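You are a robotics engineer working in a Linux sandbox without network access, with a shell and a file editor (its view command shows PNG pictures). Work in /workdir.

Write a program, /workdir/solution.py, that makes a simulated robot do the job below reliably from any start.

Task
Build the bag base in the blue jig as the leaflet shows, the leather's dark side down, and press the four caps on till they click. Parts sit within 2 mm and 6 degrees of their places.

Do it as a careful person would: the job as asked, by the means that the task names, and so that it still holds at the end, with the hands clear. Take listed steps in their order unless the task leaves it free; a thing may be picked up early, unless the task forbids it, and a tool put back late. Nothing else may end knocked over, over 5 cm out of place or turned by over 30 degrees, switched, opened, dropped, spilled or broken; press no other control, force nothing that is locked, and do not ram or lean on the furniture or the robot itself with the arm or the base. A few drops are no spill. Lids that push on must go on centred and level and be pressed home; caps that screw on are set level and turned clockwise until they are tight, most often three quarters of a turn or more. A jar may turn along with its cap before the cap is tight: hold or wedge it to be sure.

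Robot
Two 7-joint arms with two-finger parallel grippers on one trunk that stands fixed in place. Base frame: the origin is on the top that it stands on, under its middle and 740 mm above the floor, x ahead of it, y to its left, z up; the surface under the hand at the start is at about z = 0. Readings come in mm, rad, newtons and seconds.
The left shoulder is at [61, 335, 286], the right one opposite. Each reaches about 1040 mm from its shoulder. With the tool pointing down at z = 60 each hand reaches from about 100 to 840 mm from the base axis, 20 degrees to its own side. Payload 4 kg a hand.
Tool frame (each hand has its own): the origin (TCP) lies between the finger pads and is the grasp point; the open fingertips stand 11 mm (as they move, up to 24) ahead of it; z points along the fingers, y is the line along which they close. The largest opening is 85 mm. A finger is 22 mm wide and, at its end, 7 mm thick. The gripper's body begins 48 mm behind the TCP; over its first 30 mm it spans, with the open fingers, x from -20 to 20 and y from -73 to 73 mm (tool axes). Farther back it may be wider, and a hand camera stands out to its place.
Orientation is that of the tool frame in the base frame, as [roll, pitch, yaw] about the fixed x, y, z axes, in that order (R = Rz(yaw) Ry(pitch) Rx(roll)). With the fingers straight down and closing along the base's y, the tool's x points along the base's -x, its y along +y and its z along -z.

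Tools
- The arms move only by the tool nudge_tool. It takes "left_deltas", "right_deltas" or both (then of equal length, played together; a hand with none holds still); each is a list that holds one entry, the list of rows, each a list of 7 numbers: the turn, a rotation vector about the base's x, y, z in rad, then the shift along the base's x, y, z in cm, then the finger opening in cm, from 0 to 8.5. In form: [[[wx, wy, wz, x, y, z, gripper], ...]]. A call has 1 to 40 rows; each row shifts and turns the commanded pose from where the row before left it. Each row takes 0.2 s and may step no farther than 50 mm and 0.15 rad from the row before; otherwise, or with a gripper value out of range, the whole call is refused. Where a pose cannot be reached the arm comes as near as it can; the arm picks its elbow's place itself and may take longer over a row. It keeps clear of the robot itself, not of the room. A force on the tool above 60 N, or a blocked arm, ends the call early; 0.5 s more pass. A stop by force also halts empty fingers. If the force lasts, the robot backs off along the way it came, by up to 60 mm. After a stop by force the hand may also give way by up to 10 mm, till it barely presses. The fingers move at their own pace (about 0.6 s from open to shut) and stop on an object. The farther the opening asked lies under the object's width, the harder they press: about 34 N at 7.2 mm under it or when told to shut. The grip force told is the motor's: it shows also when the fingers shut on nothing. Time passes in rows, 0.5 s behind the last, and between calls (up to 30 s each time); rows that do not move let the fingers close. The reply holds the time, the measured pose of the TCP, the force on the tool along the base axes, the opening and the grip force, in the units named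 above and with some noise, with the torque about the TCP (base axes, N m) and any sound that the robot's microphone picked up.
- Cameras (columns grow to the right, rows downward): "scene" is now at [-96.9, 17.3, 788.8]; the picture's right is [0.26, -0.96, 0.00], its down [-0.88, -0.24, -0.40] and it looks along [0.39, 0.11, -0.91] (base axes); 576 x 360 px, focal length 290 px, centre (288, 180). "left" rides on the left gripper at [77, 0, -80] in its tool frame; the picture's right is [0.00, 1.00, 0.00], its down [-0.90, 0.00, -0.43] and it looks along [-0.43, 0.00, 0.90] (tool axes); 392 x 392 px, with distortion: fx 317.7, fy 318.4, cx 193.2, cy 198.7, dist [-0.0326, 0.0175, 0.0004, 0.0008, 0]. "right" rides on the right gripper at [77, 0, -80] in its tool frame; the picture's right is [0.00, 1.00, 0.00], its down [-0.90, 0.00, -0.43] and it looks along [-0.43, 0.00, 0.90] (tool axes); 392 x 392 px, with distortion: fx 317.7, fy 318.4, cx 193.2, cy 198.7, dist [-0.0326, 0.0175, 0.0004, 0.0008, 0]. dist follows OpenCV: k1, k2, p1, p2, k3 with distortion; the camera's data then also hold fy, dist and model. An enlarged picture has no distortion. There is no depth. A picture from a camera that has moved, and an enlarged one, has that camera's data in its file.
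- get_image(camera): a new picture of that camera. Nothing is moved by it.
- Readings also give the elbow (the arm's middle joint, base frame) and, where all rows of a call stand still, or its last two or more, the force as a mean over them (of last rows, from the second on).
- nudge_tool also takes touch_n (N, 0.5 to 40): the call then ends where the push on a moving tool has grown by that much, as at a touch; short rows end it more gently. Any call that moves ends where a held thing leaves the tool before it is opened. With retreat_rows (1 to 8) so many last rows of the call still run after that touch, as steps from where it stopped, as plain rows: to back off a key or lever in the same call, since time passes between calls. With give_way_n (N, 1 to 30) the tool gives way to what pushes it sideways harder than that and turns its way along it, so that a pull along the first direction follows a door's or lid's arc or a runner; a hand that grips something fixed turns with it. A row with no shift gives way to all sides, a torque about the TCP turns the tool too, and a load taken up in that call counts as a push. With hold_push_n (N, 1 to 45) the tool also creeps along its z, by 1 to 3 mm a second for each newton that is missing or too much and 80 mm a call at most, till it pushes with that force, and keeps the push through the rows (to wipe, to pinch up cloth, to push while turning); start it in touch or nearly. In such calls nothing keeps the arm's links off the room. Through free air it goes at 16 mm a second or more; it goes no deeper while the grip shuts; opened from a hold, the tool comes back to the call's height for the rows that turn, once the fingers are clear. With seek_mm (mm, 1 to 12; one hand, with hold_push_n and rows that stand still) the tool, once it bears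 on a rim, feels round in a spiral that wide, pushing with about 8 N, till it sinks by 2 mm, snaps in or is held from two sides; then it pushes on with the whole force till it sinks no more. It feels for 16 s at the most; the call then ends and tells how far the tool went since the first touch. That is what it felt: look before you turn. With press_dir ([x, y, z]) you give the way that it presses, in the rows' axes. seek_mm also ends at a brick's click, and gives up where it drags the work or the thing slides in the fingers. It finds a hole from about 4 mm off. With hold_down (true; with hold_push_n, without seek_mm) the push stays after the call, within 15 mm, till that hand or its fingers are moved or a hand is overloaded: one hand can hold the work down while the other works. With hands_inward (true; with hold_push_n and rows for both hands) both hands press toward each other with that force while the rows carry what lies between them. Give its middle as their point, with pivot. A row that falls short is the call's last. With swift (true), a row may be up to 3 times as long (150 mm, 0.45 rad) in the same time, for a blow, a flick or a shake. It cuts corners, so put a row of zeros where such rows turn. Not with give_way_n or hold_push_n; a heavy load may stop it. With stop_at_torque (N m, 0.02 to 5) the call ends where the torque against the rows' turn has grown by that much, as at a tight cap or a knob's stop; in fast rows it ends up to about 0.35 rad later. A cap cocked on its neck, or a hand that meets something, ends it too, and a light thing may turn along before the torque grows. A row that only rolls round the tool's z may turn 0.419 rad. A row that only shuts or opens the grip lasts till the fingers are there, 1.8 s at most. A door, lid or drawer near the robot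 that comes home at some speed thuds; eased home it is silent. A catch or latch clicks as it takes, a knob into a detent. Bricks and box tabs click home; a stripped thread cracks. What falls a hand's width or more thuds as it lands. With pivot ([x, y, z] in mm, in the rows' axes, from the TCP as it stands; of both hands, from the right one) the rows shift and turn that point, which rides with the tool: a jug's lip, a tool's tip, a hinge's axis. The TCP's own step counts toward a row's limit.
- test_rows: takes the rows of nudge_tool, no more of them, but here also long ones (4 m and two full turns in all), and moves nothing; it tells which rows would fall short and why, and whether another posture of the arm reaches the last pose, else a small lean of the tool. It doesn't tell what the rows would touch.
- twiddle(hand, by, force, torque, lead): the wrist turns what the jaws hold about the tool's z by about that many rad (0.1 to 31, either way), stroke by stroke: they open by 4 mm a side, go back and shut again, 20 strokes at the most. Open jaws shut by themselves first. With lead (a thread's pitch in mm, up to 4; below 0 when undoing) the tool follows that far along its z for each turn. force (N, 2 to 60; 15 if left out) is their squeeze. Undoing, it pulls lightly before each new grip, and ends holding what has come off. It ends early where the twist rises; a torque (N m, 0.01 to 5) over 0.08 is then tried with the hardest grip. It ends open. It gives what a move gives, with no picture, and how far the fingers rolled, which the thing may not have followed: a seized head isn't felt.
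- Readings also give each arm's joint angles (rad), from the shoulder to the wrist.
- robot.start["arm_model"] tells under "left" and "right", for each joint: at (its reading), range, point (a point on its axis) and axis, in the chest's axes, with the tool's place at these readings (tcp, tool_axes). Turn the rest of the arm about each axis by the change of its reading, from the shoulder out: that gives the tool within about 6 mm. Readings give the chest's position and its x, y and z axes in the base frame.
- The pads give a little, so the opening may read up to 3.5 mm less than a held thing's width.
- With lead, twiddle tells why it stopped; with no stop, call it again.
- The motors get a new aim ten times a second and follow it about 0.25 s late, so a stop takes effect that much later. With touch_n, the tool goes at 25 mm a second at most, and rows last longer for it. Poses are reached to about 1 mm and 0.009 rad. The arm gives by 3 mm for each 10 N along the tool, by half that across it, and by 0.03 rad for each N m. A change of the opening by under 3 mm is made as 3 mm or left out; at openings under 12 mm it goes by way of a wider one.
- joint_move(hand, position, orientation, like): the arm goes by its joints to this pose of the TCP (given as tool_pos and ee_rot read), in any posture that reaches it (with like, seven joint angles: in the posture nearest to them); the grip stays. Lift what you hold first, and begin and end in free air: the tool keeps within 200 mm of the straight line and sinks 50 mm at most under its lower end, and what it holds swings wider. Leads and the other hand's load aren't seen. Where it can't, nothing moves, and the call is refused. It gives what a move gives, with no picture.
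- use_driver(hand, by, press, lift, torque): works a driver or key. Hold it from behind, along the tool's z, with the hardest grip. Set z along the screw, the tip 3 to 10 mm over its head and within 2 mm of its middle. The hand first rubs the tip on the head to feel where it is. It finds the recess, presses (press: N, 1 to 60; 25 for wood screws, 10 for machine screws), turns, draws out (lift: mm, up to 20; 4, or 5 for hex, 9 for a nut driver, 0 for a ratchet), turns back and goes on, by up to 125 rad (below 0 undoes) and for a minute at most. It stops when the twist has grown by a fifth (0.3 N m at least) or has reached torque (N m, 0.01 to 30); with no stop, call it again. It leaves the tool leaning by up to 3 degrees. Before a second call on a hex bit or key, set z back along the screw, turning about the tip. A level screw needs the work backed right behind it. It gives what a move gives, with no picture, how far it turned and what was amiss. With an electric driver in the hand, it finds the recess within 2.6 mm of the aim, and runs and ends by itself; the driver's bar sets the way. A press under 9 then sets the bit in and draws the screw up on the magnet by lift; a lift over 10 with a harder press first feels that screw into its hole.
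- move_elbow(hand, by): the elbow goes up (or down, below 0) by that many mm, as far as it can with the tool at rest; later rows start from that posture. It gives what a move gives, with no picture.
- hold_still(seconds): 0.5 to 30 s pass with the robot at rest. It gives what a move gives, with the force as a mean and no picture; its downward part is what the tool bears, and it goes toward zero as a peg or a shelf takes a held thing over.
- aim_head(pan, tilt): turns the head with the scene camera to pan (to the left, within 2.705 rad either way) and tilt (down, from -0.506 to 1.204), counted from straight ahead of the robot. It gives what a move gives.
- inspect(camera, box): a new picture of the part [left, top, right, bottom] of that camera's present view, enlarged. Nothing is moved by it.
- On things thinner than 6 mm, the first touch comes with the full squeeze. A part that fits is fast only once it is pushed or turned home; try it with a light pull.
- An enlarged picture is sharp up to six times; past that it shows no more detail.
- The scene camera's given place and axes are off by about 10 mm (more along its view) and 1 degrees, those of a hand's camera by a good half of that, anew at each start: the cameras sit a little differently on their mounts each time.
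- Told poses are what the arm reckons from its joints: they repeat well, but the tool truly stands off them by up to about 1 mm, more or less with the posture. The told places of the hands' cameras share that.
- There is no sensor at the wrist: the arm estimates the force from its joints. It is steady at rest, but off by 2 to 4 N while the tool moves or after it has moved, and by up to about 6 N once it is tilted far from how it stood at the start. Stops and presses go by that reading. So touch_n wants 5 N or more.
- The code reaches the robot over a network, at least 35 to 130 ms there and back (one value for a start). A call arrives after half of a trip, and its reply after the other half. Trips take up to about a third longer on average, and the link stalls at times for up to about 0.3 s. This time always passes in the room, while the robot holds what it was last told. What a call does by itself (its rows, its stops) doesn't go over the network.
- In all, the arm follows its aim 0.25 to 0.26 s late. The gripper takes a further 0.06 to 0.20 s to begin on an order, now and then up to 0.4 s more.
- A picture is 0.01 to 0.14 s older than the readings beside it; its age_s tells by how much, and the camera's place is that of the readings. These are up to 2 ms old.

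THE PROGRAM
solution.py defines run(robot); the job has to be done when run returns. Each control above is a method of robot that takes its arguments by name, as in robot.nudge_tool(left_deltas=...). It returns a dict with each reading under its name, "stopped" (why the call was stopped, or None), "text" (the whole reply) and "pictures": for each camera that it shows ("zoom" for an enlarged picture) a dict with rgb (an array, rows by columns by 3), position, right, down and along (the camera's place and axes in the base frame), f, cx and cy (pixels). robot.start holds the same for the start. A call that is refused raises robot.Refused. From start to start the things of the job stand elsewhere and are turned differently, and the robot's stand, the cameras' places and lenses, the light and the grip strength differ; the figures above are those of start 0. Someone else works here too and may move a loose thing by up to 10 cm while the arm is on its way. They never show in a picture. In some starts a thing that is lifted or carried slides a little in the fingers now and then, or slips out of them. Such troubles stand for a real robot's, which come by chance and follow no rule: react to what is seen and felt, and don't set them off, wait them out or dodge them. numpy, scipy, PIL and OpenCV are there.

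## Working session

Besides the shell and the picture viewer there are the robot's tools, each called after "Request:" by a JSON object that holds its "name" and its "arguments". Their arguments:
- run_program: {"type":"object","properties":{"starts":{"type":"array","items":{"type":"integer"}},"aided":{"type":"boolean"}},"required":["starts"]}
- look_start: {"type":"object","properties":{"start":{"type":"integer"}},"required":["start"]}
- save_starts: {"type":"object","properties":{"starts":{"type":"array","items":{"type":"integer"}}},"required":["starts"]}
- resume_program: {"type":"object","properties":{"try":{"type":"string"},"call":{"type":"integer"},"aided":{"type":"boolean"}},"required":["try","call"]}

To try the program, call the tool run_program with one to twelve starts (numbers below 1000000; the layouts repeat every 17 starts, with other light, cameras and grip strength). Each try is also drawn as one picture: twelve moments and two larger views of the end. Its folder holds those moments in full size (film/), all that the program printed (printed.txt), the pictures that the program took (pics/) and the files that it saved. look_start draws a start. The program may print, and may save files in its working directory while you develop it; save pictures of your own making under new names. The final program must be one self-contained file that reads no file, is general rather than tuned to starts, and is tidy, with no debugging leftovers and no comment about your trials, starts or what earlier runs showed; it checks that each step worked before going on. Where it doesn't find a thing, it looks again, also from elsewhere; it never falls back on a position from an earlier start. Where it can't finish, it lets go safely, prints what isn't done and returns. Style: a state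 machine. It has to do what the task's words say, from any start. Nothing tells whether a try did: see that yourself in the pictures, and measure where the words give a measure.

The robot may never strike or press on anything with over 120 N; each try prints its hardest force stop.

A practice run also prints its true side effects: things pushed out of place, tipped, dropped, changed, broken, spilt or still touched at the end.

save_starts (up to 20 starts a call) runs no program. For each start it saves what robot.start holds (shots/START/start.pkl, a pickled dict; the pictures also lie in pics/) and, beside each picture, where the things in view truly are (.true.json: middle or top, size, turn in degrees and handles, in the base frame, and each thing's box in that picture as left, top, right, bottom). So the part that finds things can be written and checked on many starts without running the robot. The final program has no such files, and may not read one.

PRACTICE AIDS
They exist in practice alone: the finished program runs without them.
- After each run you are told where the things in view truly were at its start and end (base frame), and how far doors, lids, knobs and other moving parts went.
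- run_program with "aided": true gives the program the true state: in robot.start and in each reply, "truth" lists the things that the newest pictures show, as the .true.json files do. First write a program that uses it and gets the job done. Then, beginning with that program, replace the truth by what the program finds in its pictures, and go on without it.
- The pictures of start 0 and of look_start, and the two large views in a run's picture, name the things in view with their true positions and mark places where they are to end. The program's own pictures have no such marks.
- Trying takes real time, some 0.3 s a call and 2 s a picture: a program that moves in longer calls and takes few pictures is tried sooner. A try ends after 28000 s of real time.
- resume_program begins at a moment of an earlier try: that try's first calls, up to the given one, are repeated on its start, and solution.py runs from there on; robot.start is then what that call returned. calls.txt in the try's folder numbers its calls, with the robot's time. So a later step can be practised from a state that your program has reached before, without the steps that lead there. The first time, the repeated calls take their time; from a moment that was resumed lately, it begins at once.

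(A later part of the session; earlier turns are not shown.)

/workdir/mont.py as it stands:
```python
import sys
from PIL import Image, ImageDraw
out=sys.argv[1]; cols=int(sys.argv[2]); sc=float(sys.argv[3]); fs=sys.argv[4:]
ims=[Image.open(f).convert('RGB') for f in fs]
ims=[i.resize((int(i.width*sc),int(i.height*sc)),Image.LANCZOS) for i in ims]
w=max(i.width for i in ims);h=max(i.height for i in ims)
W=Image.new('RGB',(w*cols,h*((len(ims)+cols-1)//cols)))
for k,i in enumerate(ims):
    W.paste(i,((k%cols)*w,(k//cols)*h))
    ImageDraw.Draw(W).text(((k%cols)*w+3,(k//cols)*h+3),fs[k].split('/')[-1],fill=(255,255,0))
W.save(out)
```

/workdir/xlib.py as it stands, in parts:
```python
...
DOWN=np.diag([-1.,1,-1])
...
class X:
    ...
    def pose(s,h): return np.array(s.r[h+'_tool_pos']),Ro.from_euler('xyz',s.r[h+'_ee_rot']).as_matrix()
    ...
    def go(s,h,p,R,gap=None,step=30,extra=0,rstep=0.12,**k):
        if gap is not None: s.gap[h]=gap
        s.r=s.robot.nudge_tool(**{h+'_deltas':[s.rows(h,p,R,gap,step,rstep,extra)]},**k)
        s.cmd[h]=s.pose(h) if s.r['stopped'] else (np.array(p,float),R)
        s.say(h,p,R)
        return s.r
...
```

```bash
cd /workdir/runs/008_start3; head -32 printed.txt; python3 ../../mont.py /tmp/a.png 4 1.1 g*.png
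```

```text
l 6.7 300.0 0.8 106.4 | 0.0 0.8 -0.6 | -0.0 -0.0 0.1 | F 0.5 0.9 -0.5 g 14.1 0.0  
l 7.5 299.9 0.6 103.9 | -0.1 0.6 -0.1 | -0.1 -0.1 0.1 | F -1.5 0.5 -0.3 g 14.1 0.1  
l 8.2 300.5 0.8 101.0 | 0.2 0.8 0.0 | -0.0 -0.1 0.1 | F -1.7 0.4 -0.9 g 14.1 0.0  
l 9.0 300.4 0.7 97.6 | -0.2 0.7 -0.4 | -0.0 -0.0 0.1 | F -0.2 0.2 1.3 g 14.1 0.1  
l 9.7 300.1 0.4 94.4 | -0.2 0.4 -0.6 | -0.0 -0.0 0.1 | F 0.1 2.4 0.1 g 14.1 0.1  
l 10.5 300.0 0.5 91.3 | -0.3 0.2 -0.7 | -0.0 -0.0 0.1 | F -0.2 1.1 0.0 g 14.1 0.1  
l 11.2 300.2 1.6 88.3 | -0.1 1.0 -0.7 | -0.0 -0.0 0.1 | F -1.3 1.8 0.1 g 14.1 0.1  
l 12.0 300.0 1.5 85.6 | -0.3 1.2 -0.4 | -0.0 -0.1 0.1 | F -1.6 1.9 -0.5 g 14.1 0.0  
l 12.7 300.1 0.6 82.6 | -0.2 0.3 -0.4 | -0.0 -0.0 0.1 | F -1.8 2.2 -0.8 g 14.1 0.1  
yaw
l 13.5 299.9 0.6 82.6 | -0.4 0.3 -0.4 | 0.0 0.0 -0.0 | F -1.1 1.4 1.6 g 14.1 0.1  
l 14.2 300.0 0.6 82.7 | -0.3 0.3 -0.3 | 0.0 -0.1 0.1 | F -0.8 1.9 -1.3 g 14.1 0.1  
l 15.0 299.9 0.6 82.5 | -0.4 0.3 -0.5 | 0.0 0.0 -0.0 | F -1.4 1.0 0.6 g 14.1 0.1  
l 15.8 300.0 0.7 82.6 | -0.3 0.4 -0.4 | -0.0 -0.1 -0.1 | F -0.2 1.0 -1.0 g 14.1 0.0  
l 16.5 299.9 0.8 82.3 | -0.4 0.5 -0.7 | -0.0 -0.0 0.3 | F 0.0 1.5 -0.4 g 14.1 0.0  
l 17.3 300.1 0.8 82.5 | -0.2 0.5 -0.5 | -0.0 -0.0 0.1 | F -0.9 1.1 0.3 g 14.1 0.1  
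l 18.0 299.9 1.0 83.1 | -0.4 0.7 0.1 | -0.0 -0.0 0.1 | F -1.9 0.8 0.1 g 14.1 0.1  
l 18.8 300.1 0.7 82.3 | -0.2 0.4 -0.7 | -0.0 0.0 0.2 | F -1.0 2.5 0.3 g 14.1 0.0  
push jig
l 25.6 273.1 130.7 37.9 | 8.1 0.7 -0.1 | -0.1 -0.2 0.3 | F 0.6 0.8 -0.7 g 0.0 34.9 ["stopped in row 19 (left hand): the force on the tool changed by as much as was asked; the commanded pose now lies on the row's line, as far along as the tool got"] stopped in row 19 (left hand): the force on the tool changed
l 41.0 234.3 -21.5 56.3 | 0.8 -0.5 3.0 | 0.2 0.2 -0.2 | F -0.1 1.4 1.5 g 3.8 39.4 ["stopped in row 6 (left hand): the force on the tool changed by as much as was asked; the commanded pose now lies on the row's line, as far along as the tool got"] stopped in row 6 (left hand): the force on the tool changed 
l 42.1 234.1 -21.5 56.3 | -0.2 0.0 0.0 | -0.3 0.1 -0.1 | F 0.3 1.9 0.1 g 14.1 0.0  
l 47.5 286.8 -136.3 38.8 | -1.4 0.1 -0.2 | 0.0 -0.1 -0.1 | F -2.0 0.2 1.4 g 14.7 43.7  
l 48.6 287.7 -136.4 87.2 | -0.5 0.0 0.2 | 0.0 -0.1 -0.1 | F -0.2 0.2 -1.6 g 14.7 43.3  
l 50.1 233.3 -20.9 92.9 | -0.2 0.1 0.6 | -0.1 -0.1 -0.1 | F -1.6 0.5 0.4 g 14.7 44.3  
l 51.3 232.2 -21.3 74.3 | -1.3 -0.3 0.0 | 0.0 -0.1 -0.1 | F -0.5 1.8 0.1 g 14.7 44.0  
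l 52.7 233.4 -21.2 70.9 | -0.1 -0.2 11.6 | 0.0 -0.1 -0.1 | F -0.8 1.7 1.0 g 14.7 43.7 ["stopped in row 5 (left hand): the force on the tool changed by as much as was asked; the commanded pose now lies on the row's line, as far along as the tool got"] stopped in row 5 (left hand): the force on the tool changed 
l 54.0 233.4 -21.1 70.9 | 0.0 0.1 0.0 | 0.0 -0.1 -0.1 | F -1.0 1.9 0.6 g 25.9 0.0  
l 54.8 232.8 -21.0 87.6 | -0.7 0.0 0.3 | -0.1 -0.1 -0.1 | F -1.3 1.7 0.2 g 25.9 0.1  
l 56.5 232.8 -21.2 87.6 | -0.7 -0.2 0.3 | 0.0 -0.1 -0.1 | F -1.3 1.5 0.5 g 0.0 34.9  
l 59.2 232.8 -21.1 70.9 | -0.7 -0.1 11.6 | 0.0 -0.1 -0.1 | F -0.1 0.2 1.7 g 0.0 35.2 ["stopped in row 11 (left hand): the force on the tool changed by as much as was asked; the commanded pose now lies on the row's line, as far along as the tool got"] stopped in row 11 (left hand): the force on the tool changed
l 60.8 233.2 -21.4 70.5 |  | F -0.9 1.2 9.8 g 0.0 33.9  
```

View /tmp/a.png

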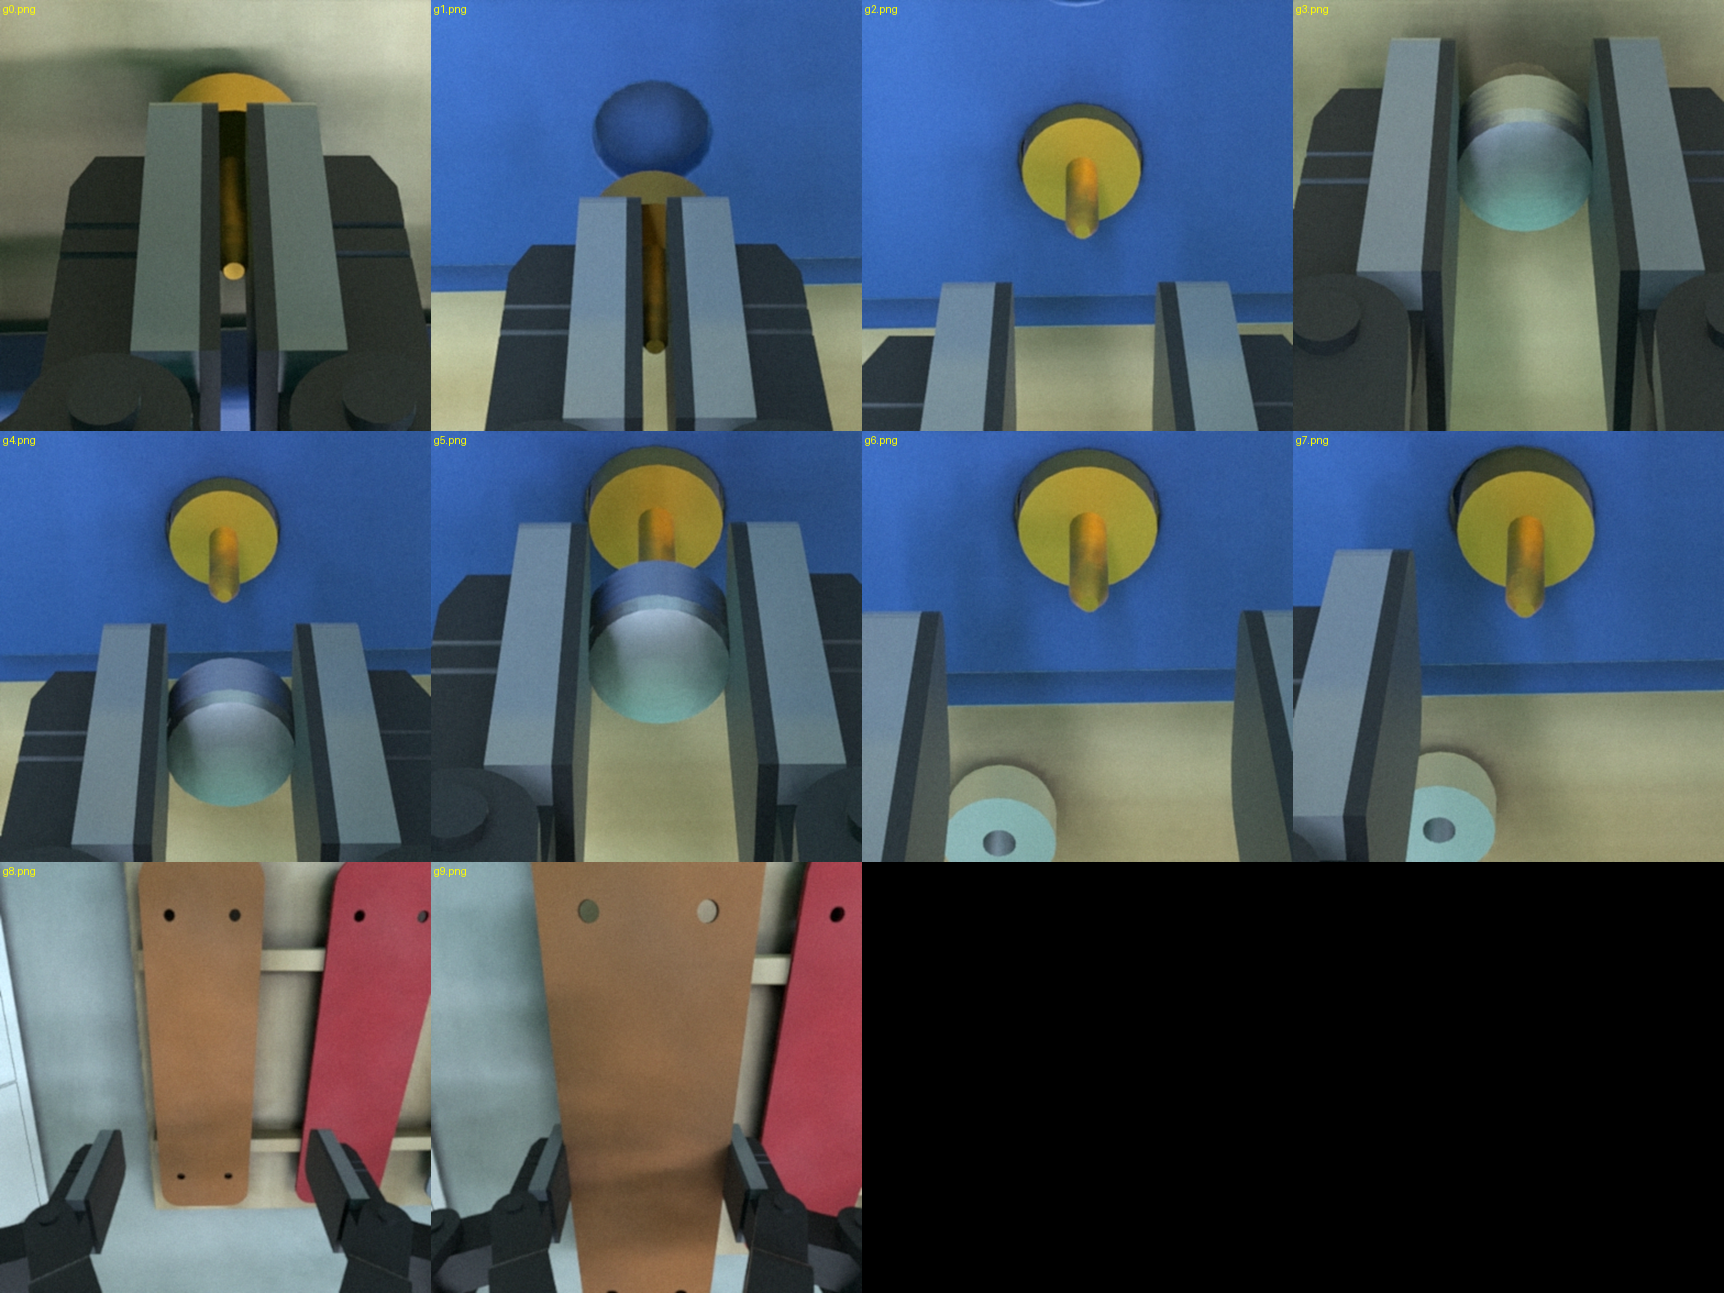

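```bash
cd /workdir; cat > e5.py <<'EOF'
def run(robot):
    x=X(robot); x.quiet=True
    x.go('right',[400,-400,300],DOWN)
    x.go('left',[330,53,200],DOWN)
    P0=np.array([230,20,100.])
    x.go('left',P0,DOWN,gap=14,extra=2)
    rng=np.random.default_rng(0); out=[]
    def rows(ds):
        x.r=robot.nudge_tool(left_deltas=[[[0,0,0,*map(float,np.array(d)/10),1.4] for d in ds]])
        x.cmd['left']=(x.cmd['left'][0]+np.sum(ds,0),DOWN)
        return x.cmd['left'][0].copy(),x.pose('left')[0]
    for mode in range(4):
        for i in range(14):
            T=P0+rng.uniform(-2,2,3); c=x.cmd['left'][0]
            a=[np.array([3,3,3.]),np.array([8,8,8.]),np.array([0,0,6.]),np.array([2.2,2.2,4.])][mode]
            ds=[T+a-c,np.zeros(3),-a]
            if mode==3: ds=ds+[np.zeros(3),[0,0,-2.5]]
            c,m=rows(ds); c2,m2=rows([[0,0,-2.5],[0,0,-2.5]])
            out.append((mode,c,m,c2,m2))
    for i in range(40):
        c,m=rows([[0.13,-0.09,0]]); out.append((9,c,m,c,m))
    pickle.dump(out,open('pos.pkl','wb'))
EOF
cat xlib.py e5.py > solution.py
```

```text
(no output)
```

Request:
{"name": "run_program", "arguments": {"starts": [3], "aided": true}}

```text
start 3: the program ran to its end; ended at 160 s after 155 calls; force stops 0; side effects: none; picture: runs/009_start3/film.png
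truly, at the start (base frame, mm): brown leather panel middle [348.0, 323.0, 23.0], turned -90.0 degrees; grey stiffener panel middle [172.0, 323.0, 23.0], turned -90.0 degrees; red lining panel middle [260.0, 323.0, 23.0], turned -90.0 degrees; brass bag foot middle [410.0, -148.0, 7.0], turned 84.0 degrees; bag base leaflet middle [553.0, 330.0, 133.0], turned -94.0 degrees; bag base board middle [260.0, 53.0, 11.0], turned -90.0 degrees; blue base jig middle [220.0, 53.0, 19.0], turned -90.0 degrees; thread spool middle [635.0, -307.0, 32.0], turned -90.0 degrees; thread spool middle [650.0, -387.0, 32.0], turned -90.0 degrees
truly, at the end (base frame, mm): brown leather panel middle [348.0, 323.0, 23.0], turned -90.0 degrees; grey stiffener panel middle [172.0, 323.0, 23.0], turned -90.0 degrees; red lining panel middle [260.0, 323.0, 23.0], turned -90.0 degrees; silver rivet cap middle [290.0, -237.0, 19.0], turned -90.0 degrees; silver rivet cap middle [290.0, -287.0, 19.0], turned -90.0 degrees; blue base jig middle [220.0, 53.0, 19.0], turned -90.0 degrees; bag base board middle [260.0, 53.0, 11.0], turned -90.0 degrees; thread spool middle [640.0, -467.0, 32.0], turned -90.0 degrees; thread spool middle [650.0, -387.0, 32.0], turned -90.0 degrees; thread spool middle [635.0, -307.0, 32.0], turned -90.0 degrees; bag base leaflet middle [553.0, 330.0, 133.0], turned -94.0 degrees
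```

```bash
cd /workdir/runs/009_start3; python3 -c "
import pickle,numpy as np
np.set_printoptions(precision=2,suppress=True,linewidth=200)
o=pickle.load(open('pos.pkl','rb'))
for m in range(4):
    A=np.array([np.r_[a[2]-a[1],(a[4]-a[3])-(a[2]-a[1]),a[1]%1] for a in o if a[0]==m])
    print(m,A.mean(0)[:6],A.std(0)[:6])
    if m in(0,2):
        for k in (0,1):
            i=np.argsort(A[:,6+k]); print('  frac',A[i,6+k]); print('  err ',A[i,k])
A=np.array([np.r_[a[1],a[2]] for a in o if a[0]==9]); print(A[:,[0,3,1,4]].T.round(1))
"
```

```text
0 [-0.2   0.65 -0.45  0.01 -0.04 -0.11] [0.22 0.29 0.27 0.22 0.34 0.34]
  frac [0.07 0.2  0.43 0.43 0.43 0.46 0.5  0.55 0.7  0.74 0.75 0.89 0.92 0.94]
  err  [-0.57 -0.2  -0.13 -0.13 -0.23  0.04 -0.4   0.05  0.1  -0.34 -0.65 -0.09 -0.22 -0.04]
  frac [0.08 0.1  0.13 0.25 0.26 0.29 0.45 0.53 0.56 0.56 0.68 0.69 0.74 0.92]
  err  [0.92 0.9  0.57 0.95 0.34 0.51 0.45 1.07 0.74 0.44 0.22 1.11 0.56 0.28]
1 [-0.01  0.66 -0.16 -0.31  0.01 -0.2 ] [0.23 0.2  0.26 0.26 0.39 0.22]
2 [-0.39  0.58 -0.2   0.04  0.07 -0.1 ] [0.17 0.32 0.26 0.12 0.28 0.37]
  frac [0.03 0.11 0.16 0.16 0.21 0.25 0.26 0.29 0.38 0.45 0.6  0.66 0.71 0.73]
  err  [-0.43 -0.51 -0.46 -0.76 -0.41 -0.65 -0.36 -0.39 -0.28 -0.15 -0.2  -0.16 -0.41 -0.33]
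  frac [0.04 0.05 0.37 0.46 0.69 0.72 0.77 0.87 0.88 0.89 0.92 0.92 0.93 0.94]
  err  [0.26 1.05 0.73 0.34 0.61 0.48 1.03 0.53 0.62 0.41 0.18 0.18 1.27 0.46]
3 [-0.22  0.69 -0.26  0.01 -0.03  0.09] [0.21 0.31 0.19 0.24 0.32 0.26]
[[229.4 229.5 229.6 229.8 229.9 230.  230.1 230.3 230.4 230.5 230.7 230.8 230.9 231.1 231.2 231.3 231.4 231.6 231.7 231.8 232.  232.1 232.2 232.4 232.5 232.6 232.7 232.9 233.  233.1 233.3 233.4
  233.5 233.7 233.8 233.9 234.  234.2 234.3 234.4]
 [229.1 229.1 229.1 229.1 229.1 229.6 229.6 229.6 229.6 229.6 229.6 230.  230.1 230.1 230.1 230.1 230.1 230.5 230.5 230.5 230.5 230.5 231.5 231.2 231.2 231.2 231.2 231.2 231.8 231.7 231.7 231.7
  231.7 231.7 233.  232.7 232.7 232.7 232.7 232.7]
 [ 19.   18.9  18.8  18.7  18.6  18.5  18.4  18.4  18.3  18.2  18.1  18.   17.9  17.8  17.7  17.6  17.5  17.5  17.4  17.3  17.2  17.1  17.   16.9  16.8  16.7  16.6  16.6  16.5  16.4  16.3  16.2
   16.1  16.   15.9  15.8  15.7  15.7  15.6  15.5]
 [ 19.7  19.7  19.7  19.7  19.7  19.   18.9  18.9  18.9  18.9  18.9  18.8  18.7  18.7  18.7  18.7  18.7  17.9  17.9  17.9  17.9  17.9  17.2  17.4  17.3  17.3  17.3  17.3  16.7  16.4  16.5  16.5
   16.4  16.5  16.5  15.4  15.6  15.6  15.6  15.6]]
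```

```bash
mkdir -p /workdir/src; cd /workdir/src; cat > 00_head.py <<'EOF'
"""Build the bag base in the blue jig: four feet, three panels, four caps.

The scene camera finds the parts roughly. The hand cameras, calibrated on the
jig's pockets, measure them and their places finely. A state machine (class
Builder) looks at the jig, fetches the next part, fits it and checks it.
Lengths are in mm, angles in rad, forces in N.
"""

from dataclasses import dataclass

import cv2
import numpy as np
from scipy.optimize import least_squares
from scipy.spatial.transform import Rotation

# Heights over the table.
BOARD_TOP = 9.0
RACK_TOP = 21.0
JIG_TOP = 28.0
POCKET_FLOOR = 23.0
PEG_TOP = 15.0

# Sizes of the parts.
JIG_SIZE = (240.0, 90.0)
PANEL_SIZE = (200.0, 56.0)
PANELS = {"leather": 4.0, "stiffener": 3.0, "lining": 3.0}  # thicknesses, in the leaflet's order
PATTERN = np.array([[75.0, 15, 0], [75, -15, 0], [-75, 15, 0], [-75, -15, 0]])  # pockets and holes
POCKET_RADIUS = 8.0
HOLE_RADIUS = 2.7
HEAD_RADIUS = 7.5
HEAD_HEIGHT = 8.0
PIN_RADIUS = 2.0
FOOT_HEIGHT = 24.0
PIN_TOP = POCKET_FLOOR + FOOT_HEIGHT
CAP_RADIUS = 7.5
CAP_CROWN_RADIUS = 7.0
CAP_HEIGHT = 7.6

# The hand.
FINGERTIP = 24.0  # from the TCP to the closed fingertips, the point that poses here stand for
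DOWN = np.diag([-1.0, 1.0, -1.0])
UP = np.array([0.0, 0.0, 1.0])
TRAVEL_HEIGHT = 85.0


class Setback(Exception):
    """A step did not work; the state machine looks again and goes on from there."""


EOF
cat > 10_geom.py <<'EOF'
# ---------------------------------------------------------------- geometry

def unit(v):
    return v / np.linalg.norm(v, axis=-1, keepdims=True)


def heading(angle):
    angle = np.asarray(angle, float)
    return np.stack([np.cos(angle), np.sin(angle), np.zeros_like(angle)], -1)


def wrap(angle, period=2 * np.pi):
    return (angle + period / 2) % period - period / 2


def level_distance(a, b):
    return float(np.hypot(a[0] - b[0], a[1] - b[1]))


def at_height(point, z):
    return np.array([point[0], point[1], z], float)


@dataclass
class Frame:
    """A place and three axes (the columns of R)."""
    p: np.ndarray
    R: np.ndarray

    @staticmethod
    def level(point, yaw=0.0):
        return Frame(np.array(point, float), Rotation.from_rotvec(UP * yaw).as_matrix())

    @property
    def yaw(self):
        return float(np.arctan2(self.R[1, 0], self.R[0, 0]))

    @property
    def tilt(self):
        return float(np.arccos(np.clip(self.R[2, 2], -1, 1)))

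    def outer(self, points):
        return self.p + np.asarray(points, float) @ self.R.T

    def inner(self, points):
        return (np.asarray(points, float) - self.p) @ self.R

    def times(self, other):
        return Frame(self.outer(other.p), self.R @ other.R)

    def inverse(self):
        return Frame(-self.p @ self.R, self.R.T)

    def moved(self, step):
        """This frame shifted by step[:3] and turned by step[3:], along its own axes."""
        return self.times(Frame(np.asarray(step[:3], float), Rotation.from_rotvec(step[3:6]).as_matrix()))


def pose(point, yaw, lean=0.0, roll=0.0):
    """A hand's pose: the fingertips' place, then yaw, lean (camera side up) and roll."""
    return np.array([*point, yaw, lean, roll], float)


def hand_frame(hand_pose):
    return Frame(hand_pose[:3].copy(), Rotation.from_euler("ZYX", hand_pose[3:]).as_matrix() @ DOWN)


def hand_pose(frame, near_yaw):
    yaw, lean, roll = Rotation.from_matrix(frame.R @ DOWN).as_euler("ZYX")
    return pose(frame.p, near_yaw + wrap(yaw - near_yaw), lean, roll)


def raised(start, by):
    return start + np.array([0, 0, by, 0, 0, 0])


def finger_rise(gap):
    """How far the fingertips draw back from their closed place at this opening."""
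    return 57.0 - np.sqrt(57.15 ** 2 - (gap / 2 - 6) ** 2)


EOF
cat > 20_picture.py <<'EOF'
# ---------------------------------------------------------------- pictures

def told_camera(data):
    axes = np.array([data["right"], data["down"], data["along"]], float).T
    return Frame(np.array(data["position"], float), Rotation.from_matrix(axes).as_matrix())


class Picture:
    """A picture with its camera; `error` is how the camera truly stands off its told place."""

    def __init__(self, data, error=np.zeros(6), wood=np.ones(3)):
        self.rgb = np.asarray(data["rgb"], np.float32)
        self.told = told_camera(data)
        self.camera = self.told.moved(error)
        self.focal = np.array([data["f"], data.get("fy", data["f"])], float)
        self.middle = np.array([data["cx"], data["cy"]], float) - 0.5
        self.size = np.array(self.rgb.shape[1::-1])
        self.wood = np.asarray(wood, np.float32)

    def project(self, points):
        seen = self.camera.inner(points)
        return self.middle + self.focal * seen[..., :2] / np.maximum(seen[..., 2:], 1.0)

    def rays(self, pixels):
        flat = (np.asarray(pixels, float) - self.middle) / self.focal
        return unit(np.concatenate([flat, np.ones_like(flat[..., :1])], -1) @ self.camera.R.T)

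    def on_plane(self, pixels, z):
        rays = self.rays(pixels)
        return self.camera.p + rays * (z - self.camera.p[2]) / rays[..., 2:]

    def shows(self, points, margin=2):
        pixels = self.project(points)
        return np.all((pixels >= margin) & (pixels <= self.size - 1 - margin), axis=-1)

    def sample(self, points):
        """The colours at a two-dimensional array of points."""
        pixels = self.project(points).astype(np.float32)
        return cv2.remap(self.rgb, pixels[..., 0], pixels[..., 1], cv2.INTER_LINEAR, borderMode=cv2.BORDER_REPLICATE)

    def pixels_per_mm(self, point):
        return float(self.focal[0] / self.camera.inner(point)[2])

    def plan(self, frame, half, scale):
        """The frame's xy plane seen from straight above: colours, and each pixel's point."""
        xs, ys = (np.arange(-h, h + 1e-6, 1 / scale) for h in np.broadcast_to(half, 2))
        grid = np.stack([*np.meshgrid(xs, ys), np.zeros((len(ys), len(xs)))], -1)
        points = frame.outer(grid)
        return self.sample(points), points

    def tints(self, colours):
        """Redness and yellowness (logs of R/G and G/B), counted from those of the board's wood."""
        logs = np.log(colours + 4.0) - np.log(self.wood + 4.0)
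        return logs[..., 0] - logs[..., 1], logs[..., 1] - logs[..., 2]


EOF
cat > 30_arm.py <<'EOF'
# ---------------------------------------------------------------- robot

class Camera:
    """Takes enlarged pictures of chosen places."""

    def __init__(self, robot, name):
        self.robot = robot
        self.name = name
        self.lens = robot.start["pictures"][name]
        self.error = np.zeros(6)
        self.wood = np.ones(3)

    def picture(self, told, points=None):
        """A picture of these points (or of the whole view) by the camera at its told place."""
        view = Picture(self.lens)
        view.camera = told.moved(self.error)
        low, high = np.zeros(2), view.size.astype(float)
        if points is not None:
            pixels = view.project(np.reshape(points, (-1, 3)))
            span = np.clip(np.max(np.ptp(pixels, axis=0) / view.size), 1 / 6, 1) * view.size
            low = np.clip((pixels.min(0) + pixels.max(0) - span) / 2, 0, view.size - span)
            high = low + span
        reply = self.robot.inspect(camera=self.name, box=[int(round(v)) for v in (*low, *high)])
        return Picture(reply["pictures"]["zoom"], self.error, self.wood)


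class Arm:
    """One arm with its gripper and camera. Heights are over the table as this arm feels it."""

    def __init__(self, robot, name):
        self.robot = robot
        self.name = name
        self.side = 1 if name == "left" else -1
        self.camera = Camera(robot, name)
        self.reply = robot.start
        self.gap = 85.0
        self.table = 0.0
        self.calibrated = False
        self.parked = False
        self.shoulder = np.array(robot.start["arm_model"][name]["point"][1]) + robot.start["chest position"]
        self.aim = hand_pose(self.frame, 0.0)
        self.mount = self.frame.inverse().times(told_camera(self.camera.lens))

    # -- readings

    def reading(self, key):
        return self.reply[f"{self.name}_{key}"]

    @property
    def frame(self):
        axes = Rotation.from_euler("xyz", self.reading("ee_rot")).as_matrix()
        return Frame(np.array(self.reading("tool_pos")) + FINGERTIP * axes[:, 2] - UP * self.table, axes)

    @property
    def pose(self):
        return hand_pose(self.frame, self.aim[3])

    @property
    def opening(self):
        return self.reading("finger_gap")

    @property
    def lens_place(self):
        """The camera's true place in the hand."""
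        return self.mount.moved(self.camera.error)

    def look(self, points=None):
        picture = self.camera.picture(self.frame.times(self.mount), points)
        for frame in (picture.told, picture.camera):
            frame.p[2] -= self.table
        return picture

    # -- reach

    def bearing(self, point):
        return float(np.arctan2(point[1] - self.shoulder[1], point[0] - self.shoulder[0]))

    def wound(self, point, yaw):
        """The same yaw, in the turn that the wrist's last joint can take at this point."""
        middle = self.bearing(point) + self.side * np.pi
        return middle + wrap(yaw - middle)

    def comfort(self, target):
        """How far (mm) the wrist stays from being too near the shoulder or too far from it."""
        wrist = hand_frame(target).outer([0, 0, -WRIST_LENGTH])
        distance = np.linalg.norm(wrist - self.shoulder)
        return min(distance - WRIST_REACH[0], WRIST_REACH[1] - distance)

    def reaches(self, *path):
        rows = self.rows(path, step=150.0, turn=0.6)
        text = self.robot.test_rows(**{f"{self.name}_deltas": [rows]})["text"]
        return "fall short" not in text

    # -- moves

    def rows(self, path, step, turn=0.13):
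        poses = [self.aim]
        for target in path:
            start = poses[-1]
            swing = np.abs(target[3:] - start[3:])
            length = np.linalg.norm(target[:3] - start[:3]) + FINGERTIP * swing[1:].sum()
            count = int(max(1, np.ceil(length / step), np.ceil(np.linalg.norm(swing) / turn)))
            poses += [start + (target - start) * (k + 1) / count for k in range(count)]
        frames = [hand_frame(p).moved([0, 0, -FINGERTIP, 0, 0, 0]) for p in poses]
        return [[*Rotation.from_matrix(b.R @ a.R.T).as_rotvec().tolist(), *((b.p - a.p) / 10).tolist(), self.gap / 10]
                for a, b in zip(frames, frames[1:])]

    def play(self, rows, **options):
        self.parked = False
        self.reply = self.robot.nudge_tool(**{f"{self.name}_deltas": [rows]}, **options)
        return self.reply["stopped"]

    def move(self, *path, step=30.0):
        """Go through free air along these poses."""
        for _ in range(2):
            rows = self.rows(path, step)
            stopped = None
            while rows and not stopped:
                stopped = self.play(rows[:40])
                rows = rows[40:]
            self.aim = path[-1].copy()
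            miss = self.pose - self.aim
            if not stopped and np.linalg.norm(miss[:3]) < 2.5 and np.abs(miss[3:]).max() < 0.025:
                return
            self.aim = self.pose
            if stopped:
                raise Setback(f"the {self.name} arm was stopped: {stopped}")
            path = path[-1:]
        raise Setback(f"the {self.name} arm fell short")

    def lower(self, z, force=7.0, step=2.5):
        """Go straight down to this height, or to a touch. Tells whether it touched."""
        target = pose(at_height(self.aim, z), *self.aim[3:])
        rows = self.rows([target], step)
        stopped = None
        while rows and not stopped:
            stopped = self.play(rows[:40], touch_n=force)
            rows = rows[40:]
        self.aim[2] = self.pose[2] if stopped else z
        if stopped and "as much as was asked" not in stopped:
            self.aim = self.pose
            raise Setback(f"the {self.name} arm was stopped: {stopped}")
        return bool(stopped)

    def settle(self, target, tolerance=0.3):
        """Come down on a pose again and again, correcting the aim, till the reading agrees."""
        offset = np.zeros(6)
        for attempt in range(7):
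            self.move(raised(target + offset, 3) + [0, 0, 0, 0.03 * (attempt > 0), 0, 0], target + offset, step=12.0)
            miss = self.pose - target
            if np.hypot(miss[0], miss[1]) < tolerance + 0.03 * attempt and abs(miss[3]) < 0.004:
                return
            offset -= miss * (1.0 if attempt == 0 else 0.6)

    def grip(self, gap):
        self.gap = float(gap)
        self.play([[0, 0, 0, 0, 0, 0, self.gap / 10]] * 3)

    def rise(self, z):
        """Go straight up to this height, if lower."""
        if self.aim[2] < z:
            self.move(pose(at_height(self.aim, z), *self.aim[3:]), step=20.0)

    def park(self):
        """Stand high at the arm's own side with the elbow up, clear of the other arm and of the view."""
        if self.parked:
            return
        home = pose(PARKS[self.name], self.side * np.pi / 2)
        self.rise(PARK_WAY_HEIGHT)
        if self.calibrated:
            self.move(pose(at_height(home, PARK_WAY_HEIGHT), home[3]), home, step=45.0)
        tcp = hand_frame(home).moved([0, 0, -FINGERTIP, 0, 0, 0])
        bearing = self.side * self.bearing(home)
        like = [-bearing, 0.2, 0.0, 1.2, 0.0, 1.7, np.pi / 2 + bearing]
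        self.reply = self.robot.joint_move(hand=self.name, position=(tcp.p + UP * self.table).tolist(), like=like,
                                           orientation=Rotation.from_matrix(tcp.R).as_euler("xyz").tolist())
        self.aim = home
        self.parked = True


EOF
python3 - <<'EOF'
s=open('/workdir/src/00_head.py').read()
s=s.replace("TRAVEL_HEIGHT = 85.0\n","""WRIST_LENGTH = 333.5  # from the fingertips back to the wrist's middle
WRIST_REACH = (245.0, 730.0)  # least and greatest distance of the wrist from the shoulder
TRAVEL_HEIGHT = 85.0
PARK_WAY_HEIGHT = 310.0  # clears the leaflet
PARKS = {"left": (400.0, 450.0, 430.0), "right": (420.0, -420.0, 430.0)}
""")
open('/workdir/src/00_head.py','w').write(s)
EOF
cd ..; cat > e6.py <<'EOF'
import pickle
def run(robot):
    L,R=Arm(robot,'left'),Arm(robot,'right')
    log=open('log.txt','w'); P=lambda *a:print(*a,file=log,flush=True)
    np.set_printoptions(precision=2,suppress=True,linewidth=200)
    T={t['name']:t for t in robot.start['truth']}
    J=np.array(T['blue base jig']['centre']); J[2]=28
    for a in (R,L):
        try: a.park()
        except robot.Refused as e: P('refused',a.name,e)
        P(a.name,a.pose,a.reading('joint angles'),a.reading('elbow'),a.reply['t'],a.reply['stopped'])
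    robot.aim_head(pan=0.0,tilt=1.2)
    S=Camera(robot,'scene'); d=robot.get_image(camera='scene')['pictures']['scene']; told=told_camera(d)
    out={'scene':[Picture(d)]}
    for x in (120,390):
        for y in (-370,-30,310):
            out['scene'].append(S.picture(told,[[x+i*150,y+j*190,10] for i in(-1,1) for j in (-1,1)]))
    for a in (L,R):
        out[a.name]=[]
        a.gap=85
        a.move(pose([260,J[1],310],a.side*np.pi/2),step=45)
        for yaw,dist in ((1.57,270),(2.6,200),(1.57,190),(0.7,190),(0,190)):
            f=hand_frame(pose([0,0,0],a.side*yaw)).times(a.mount)
            a.move(pose(J-f.R[:,2]*dist-f.p,a.side*yaw))
            out[a.name].append(a.look())
            P(a.name,a.pose,a.reading('joint angles'),a.reading('elbow'))
        a.gap=0; a.move(pose(J+[0,0,8],0.)); a.lower(20,step=1); P('touch',a.pose)
        a.rise(100)
        if a is R:
            a.gap=66
            for y in (270,240):
                for x in (172,260): P(x,y,robot.test_rows(right_deltas=[a.rows([pose([x,J[1]+y,110],-np.pi/2),pose([x,J[1]+y,14],-np.pi/2)],150,.6)])['text'])
        a.calibrated=True; a.park()
    pickle.dump({k:[(p.rgb.astype(np.uint8),p.told.p,p.told.R,p.focal,p.middle) for p in v] for k,v in out.items()},open('data.pkl','wb'))
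EOF
cat src/*.py e6.py > solution.py
```

```text
(no output)
```

Request:
{"name": "run_program", "arguments": {"starts": [1,2,7,9,10,14], "aided": true}}

```text
start 1: the program ran to its end; ended at 72 s after 50 calls; force stops 0; side effects: none; picture: runs/010_start1/film.png
truly, at the start (base frame, mm): brown leather panel middle [348.0, 223.0, 23.0], turned -90.0 degrees; grey stiffener panel middle [172.0, 223.0, 23.0], turned -90.0 degrees; red lining panel middle [260.0, 223.0, 23.0], turned -90.0 degrees; brass bag foot middle [408.0, -203.0, 7.0], turned -91.0 degrees; silver rivet cap middle [290.0, -237.0, 19.0], turned -90.0 degrees; silver rivet cap middle [290.0, -287.0, 19.0], turned -90.0 degrees; silver rivet cap middle [290.0, -337.0, 19.0], turned -90.0 degrees; silver rivet cap middle [290.0, -387.0, 19.0], turned -90.0 degrees; bag base leaflet middle [526.0, 239.0, 133.0], turned -93.0 degrees; thread spool middle [635.0, -407.0, 32.0], turned -90.0 degrees; thread spool middle [650.0, -487.0, 32.0], turned -90.0 degrees; bag base board middle [260.0, -47.0, 11.0], turned -90.0 degrees; thread spool middle [640.0, -567.0, 32.0], turned -90.0 degrees; blue base jig middle [220.0, -47.0, 19.0], turned -90.0 degrees
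truly, at the end (base frame, mm): brown leather panel middle [348.0, 223.0, 23.0], turned -90.0 degrees; grey stiffener panel middle [172.0, 223.0, 23.0], turned -90.0 degrees; red lining panel middle [260.0, 223.0, 23.0], turned -90.0 degrees; brass bag foot middle [112.0, -139.0, 12.0], turned -33.0 degrees; brass bag foot middle [191.0, -359.0, 21.0], turned -80.0 degrees; silver rivet cap middle [290.0, -287.0, 19.0], turned -90.0 degrees; silver rivet cap middle [290.0, -337.0, 19.0], turned -90.0 degrees; silver rivet cap middle [290.0, -387.0, 19.0], turned -90.0 degrees; bag base leaflet middle [526.0, 239.0, 133.0], turned -93.0 degrees

start 2: the program ran to its end; ended at 80 s after 50 calls; force stops 0; side effects: none; picture: runs/010_start2/film.png
truly, at the start (base frame, mm): brown leather panel middle [348.0, 273.0, 23.0], turned -90.0 degrees; grey stiffener panel middle [172.0, 273.0, 23.0], turned -90.0 degrees; red lining panel middle [260.0, 273.0, 23.0], turned -90.0 degrees; brass bag foot middle [165.0, -238.0, 21.0], turned 81.0 degrees; brass bag foot middle [373.0, -256.0, 21.0], turned -48.0 degrees; silver rivet cap middle [290.0, -337.0, 19.0], turned -90.0 degrees; bag base leaflet middle [572.0, 265.0, 133.0], turned -91.0 degrees; thread spool middle [635.0, -357.0, 32.0], turned -90.0 degrees; thread spool middle [650.0, -437.0, 32.0], turned -90.0 degrees; bag base board middle [260.0, 3.0, 11.0], turned -90.0 degrees; thread spool middle [640.0, -517.0, 32.0], turned -90.0 degrees; blue base jig middle [220.0, 3.0, 19.0], turned -90.0 degrees
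truly, at the end (base frame, mm): brown leather panel middle [348.0, 273.0, 23.0], turned -90.0 degrees; grey stiffener panel middle [172.0, 273.0, 23.0], turned -90.0 degrees; red lining panel middle [260.0, 273.0, 23.0], turned -90.0 degrees; brass bag foot middle [236.0, -306.0, 21.0], turned 89.0 degrees; silver rivet cap middle [290.0, -287.0, 19.0], turned -90.0 degrees; silver rivet cap middle [290.0, -337.0, 19.0], turned -90.0 degrees; bag base leaflet middle [572.0, 265.0, 133.0], turned -91.0 degrees

start 7: the program ran to its end; ended at 73 s after 50 calls; force stops 0; side effects: none; picture: runs/010_start7/film.png
truly, at the start (base frame, mm): brown leather panel middle [348.0, 323.0, 23.0], turned -90.0 degrees; grey stiffener panel middle [172.0, 323.0, 23.0], turned -90.0 degrees; red lining panel middle [260.0, 323.0, 23.0], turned -90.0 degrees; brass bag foot middle [375.0, -212.0, 21.0], turned -57.0 degrees; silver rivet cap middle [290.0, -137.0, 19.0], turned -90.0 degrees; silver rivet cap middle [290.0, -187.0, 19.0], turned -90.0 degrees; silver rivet cap middle [290.0, -237.0, 19.0], turned -90.0 degrees; silver rivet cap middle [290.0, -287.0, 19.0], turned -90.0 degrees; bag base board middle [260.0, 53.0, 11.0], turned -90.0 degrees; blue base jig middle [220.0, 53.0, 19.0], turned -90.0 degrees; bag base leaflet middle [548.0, 383.0, 133.0], turned -99.0 degrees; thread spool middle [635.0, -307.0, 32.0], turned -90.0 degrees; thread spool middle [650.0, -387.0, 32.0], turned -90.0 degrees; thread spool middle [640.0, -467.0, 32.0], turned -90.0 degrees
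truly, at the end (base frame, mm): brown leather panel middle [348.0, 323.0, 23.0], turned -90.0 degrees; grey stiffener panel middle [172.0, 323.0, 23.0], turned -90.0 degrees; red lining panel middle [260.0, 323.0, 23.0], turned -90.0 degrees; brass bag foot middle [112.0, -45.0, 7.0], turned -89.0 degrees; silver rivet cap middle [290.0, -287.0, 19.0], turned -90.0 degrees; bag base leaflet middle [548.0, 383.0, 133.0], turned -99.0 degrees

start 9: the program ran to its end; ended at 82 s after 48 calls; force stops 0; side effects: none; picture: runs/010_start9/film.png
truly, at the start (base frame, mm): brown leather panel middle [348.0, 223.0, 23.0], turned -90.0 degrees; grey stiffener panel middle [172.0, 223.0, 23.0], turned -90.0 degrees; red lining panel middle [260.0, 223.0, 23.0], turned -90.0 degrees; brass bag foot middle [112.0, -189.0, 7.0], turned -89.0 degrees; brass bag foot middle [204.0, -377.0, 21.0], turned -49.0 degrees; brass bag foot middle [112.0, -157.0, 7.0], turned 90.0 degrees; silver rivet cap middle [290.0, -287.0, 19.0], turned -90.0 degrees; silver rivet cap middle [290.0, -337.0, 19.0], turned -90.0 degrees; silver rivet cap middle [290.0, -387.0, 19.0], turned -90.0 degrees; bag base leaflet middle [552.0, 246.0, 133.0], turned -83.0 degrees; thread spool middle [635.0, -407.0, 32.0], turned -90.0 degrees; thread spool middle [650.0, -487.0, 32.0], turned -90.0 degrees; thread spool middle [640.0, -567.0, 32.0], turned -90.0 degrees; bag base board middle [260.0, -47.0, 11.0], turned -90.0 degrees; blue base jig middle [220.0, -47.0, 19.0], turned -90.0 degrees
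truly, at the end (base frame, mm): brown leather panel middle [348.0, 223.0, 23.0], turned -90.0 degrees; grey stiffener panel middle [172.0, 223.0, 23.0], turned -90.0 degrees; red lining panel middle [260.0, 223.0, 23.0], turned -90.0 degrees; brass bag foot middle [112.0, -189.0, 7.0], turned -89.0 degrees; brass bag foot middle [204.0, -377.0, 21.0], turned -49.0 degrees; brass bag foot middle [112.0, -157.0, 7.0], turned 90.0 degrees; silver rivet cap middle [290.0, -287.0, 19.0], turned -90.0 degrees; silver rivet cap middle [290.0, -337.0, 19.0], turned -90.0 degrees; silver rivet cap middle [290.0, -387.0, 19.0], turned -90.0 degrees; bag base leaflet middle [552.0, 246.0, 133.0], turned -83.0 degrees

start 10: the program ran to its end; ended at 70 s after 49 calls; force stops 0; side effects: none; picture: runs/010_start10/film.png
truly, at the start (base frame, mm): brown leather panel middle [348.0, 323.0, 23.0], turned -90.0 degrees; grey stiffener panel middle [172.0, 323.0, 23.0], turned -90.0 degrees; red lining panel middle [260.0, 323.0, 23.0], turned -90.0 degrees; thread spool middle [635.0, -307.0, 32.0], turned -90.0 degrees; thread spool middle [650.0, -387.0, 32.0], turned -90.0 degrees; bag base leaflet middle [535.0, 404.0, 133.0], turned -93.0 degrees; thread spool middle [640.0, -467.0, 32.0], turned -90.0 degrees; bag base board middle [260.0, 53.0, 11.0], turned -90.0 degrees; blue base jig middle [220.0, 53.0, 19.0], turned -90.0 degrees
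truly, at the end (base frame, mm): brown leather panel middle [348.0, 323.0, 23.0], turned -90.0 degrees; grey stiffener panel middle [172.0, 323.0, 23.0], turned -90.0 degrees; red lining panel middle [260.0, 323.0, 23.0], turned -90.0 degrees; brass bag foot middle [105.0, 73.0, 12.0], turned -137.0 degrees; brass bag foot middle [210.0, -277.0, 21.0], turned -56.0 degrees; brass bag foot middle [334.0, -324.0, 21.0], turned -170.0 degrees; silver rivet cap middle [290.0, -287.0, 19.0], turned -90.0 degrees; bag base leaflet middle [535.0, 404.0, 133.0], turned -93.0 degrees

start 14: the program ran to its end; ended at 68 s after 49 calls; force stops 0; side effects: none; picture: runs/010_start14/film.png
truly, at the start (base frame, mm): brown leather panel middle [348.0, 323.0, 23.0], turned -90.0 degrees; grey stiffener panel middle [172.0, 323.0, 23.0], turned -90.0 degrees; red lining panel middle [260.0, 323.0, 23.0], turned -90.0 degrees; brass bag foot middle [361.0, -300.0, 21.0], turned -39.0 degrees; bag base leaflet middle [528.0, 330.0, 133.0], turned -85.0 degrees; thread spool middle [635.0, -307.0, 32.0], turned -90.0 degrees; bag base board middle [260.0, 53.0, 11.0], turned -90.0 degrees; blue base jig middle [220.0, 53.0, 19.0], turned -90.0 degrees; thread spool middle [650.0, -387.0, 32.0], turned -90.0 degrees; thread spool middle [640.0, -467.0, 32.0], turned -90.0 degrees
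truly, at the end (base frame, mm): brown leather panel middle [348.0, 323.0, 23.0], turned -90.0 degrees; grey stiffener panel middle [172.0, 323.0, 23.0], turned -90.0 degrees; red lining panel middle [260.0, 323.0, 23.0], turned -90.0 degrees; brass bag foot middle [138.0, 33.0, 21.0], turned -157.0 degrees; brass bag foot middle [361.0, -300.0, 21.0], turned -39.0 degrees; silver rivet cap middle [290.0, -287.0, 19.0], turned -90.0 degrees; bag base leaflet middle [528.0, 330.0, 133.0], turned -85.0 degrees
```

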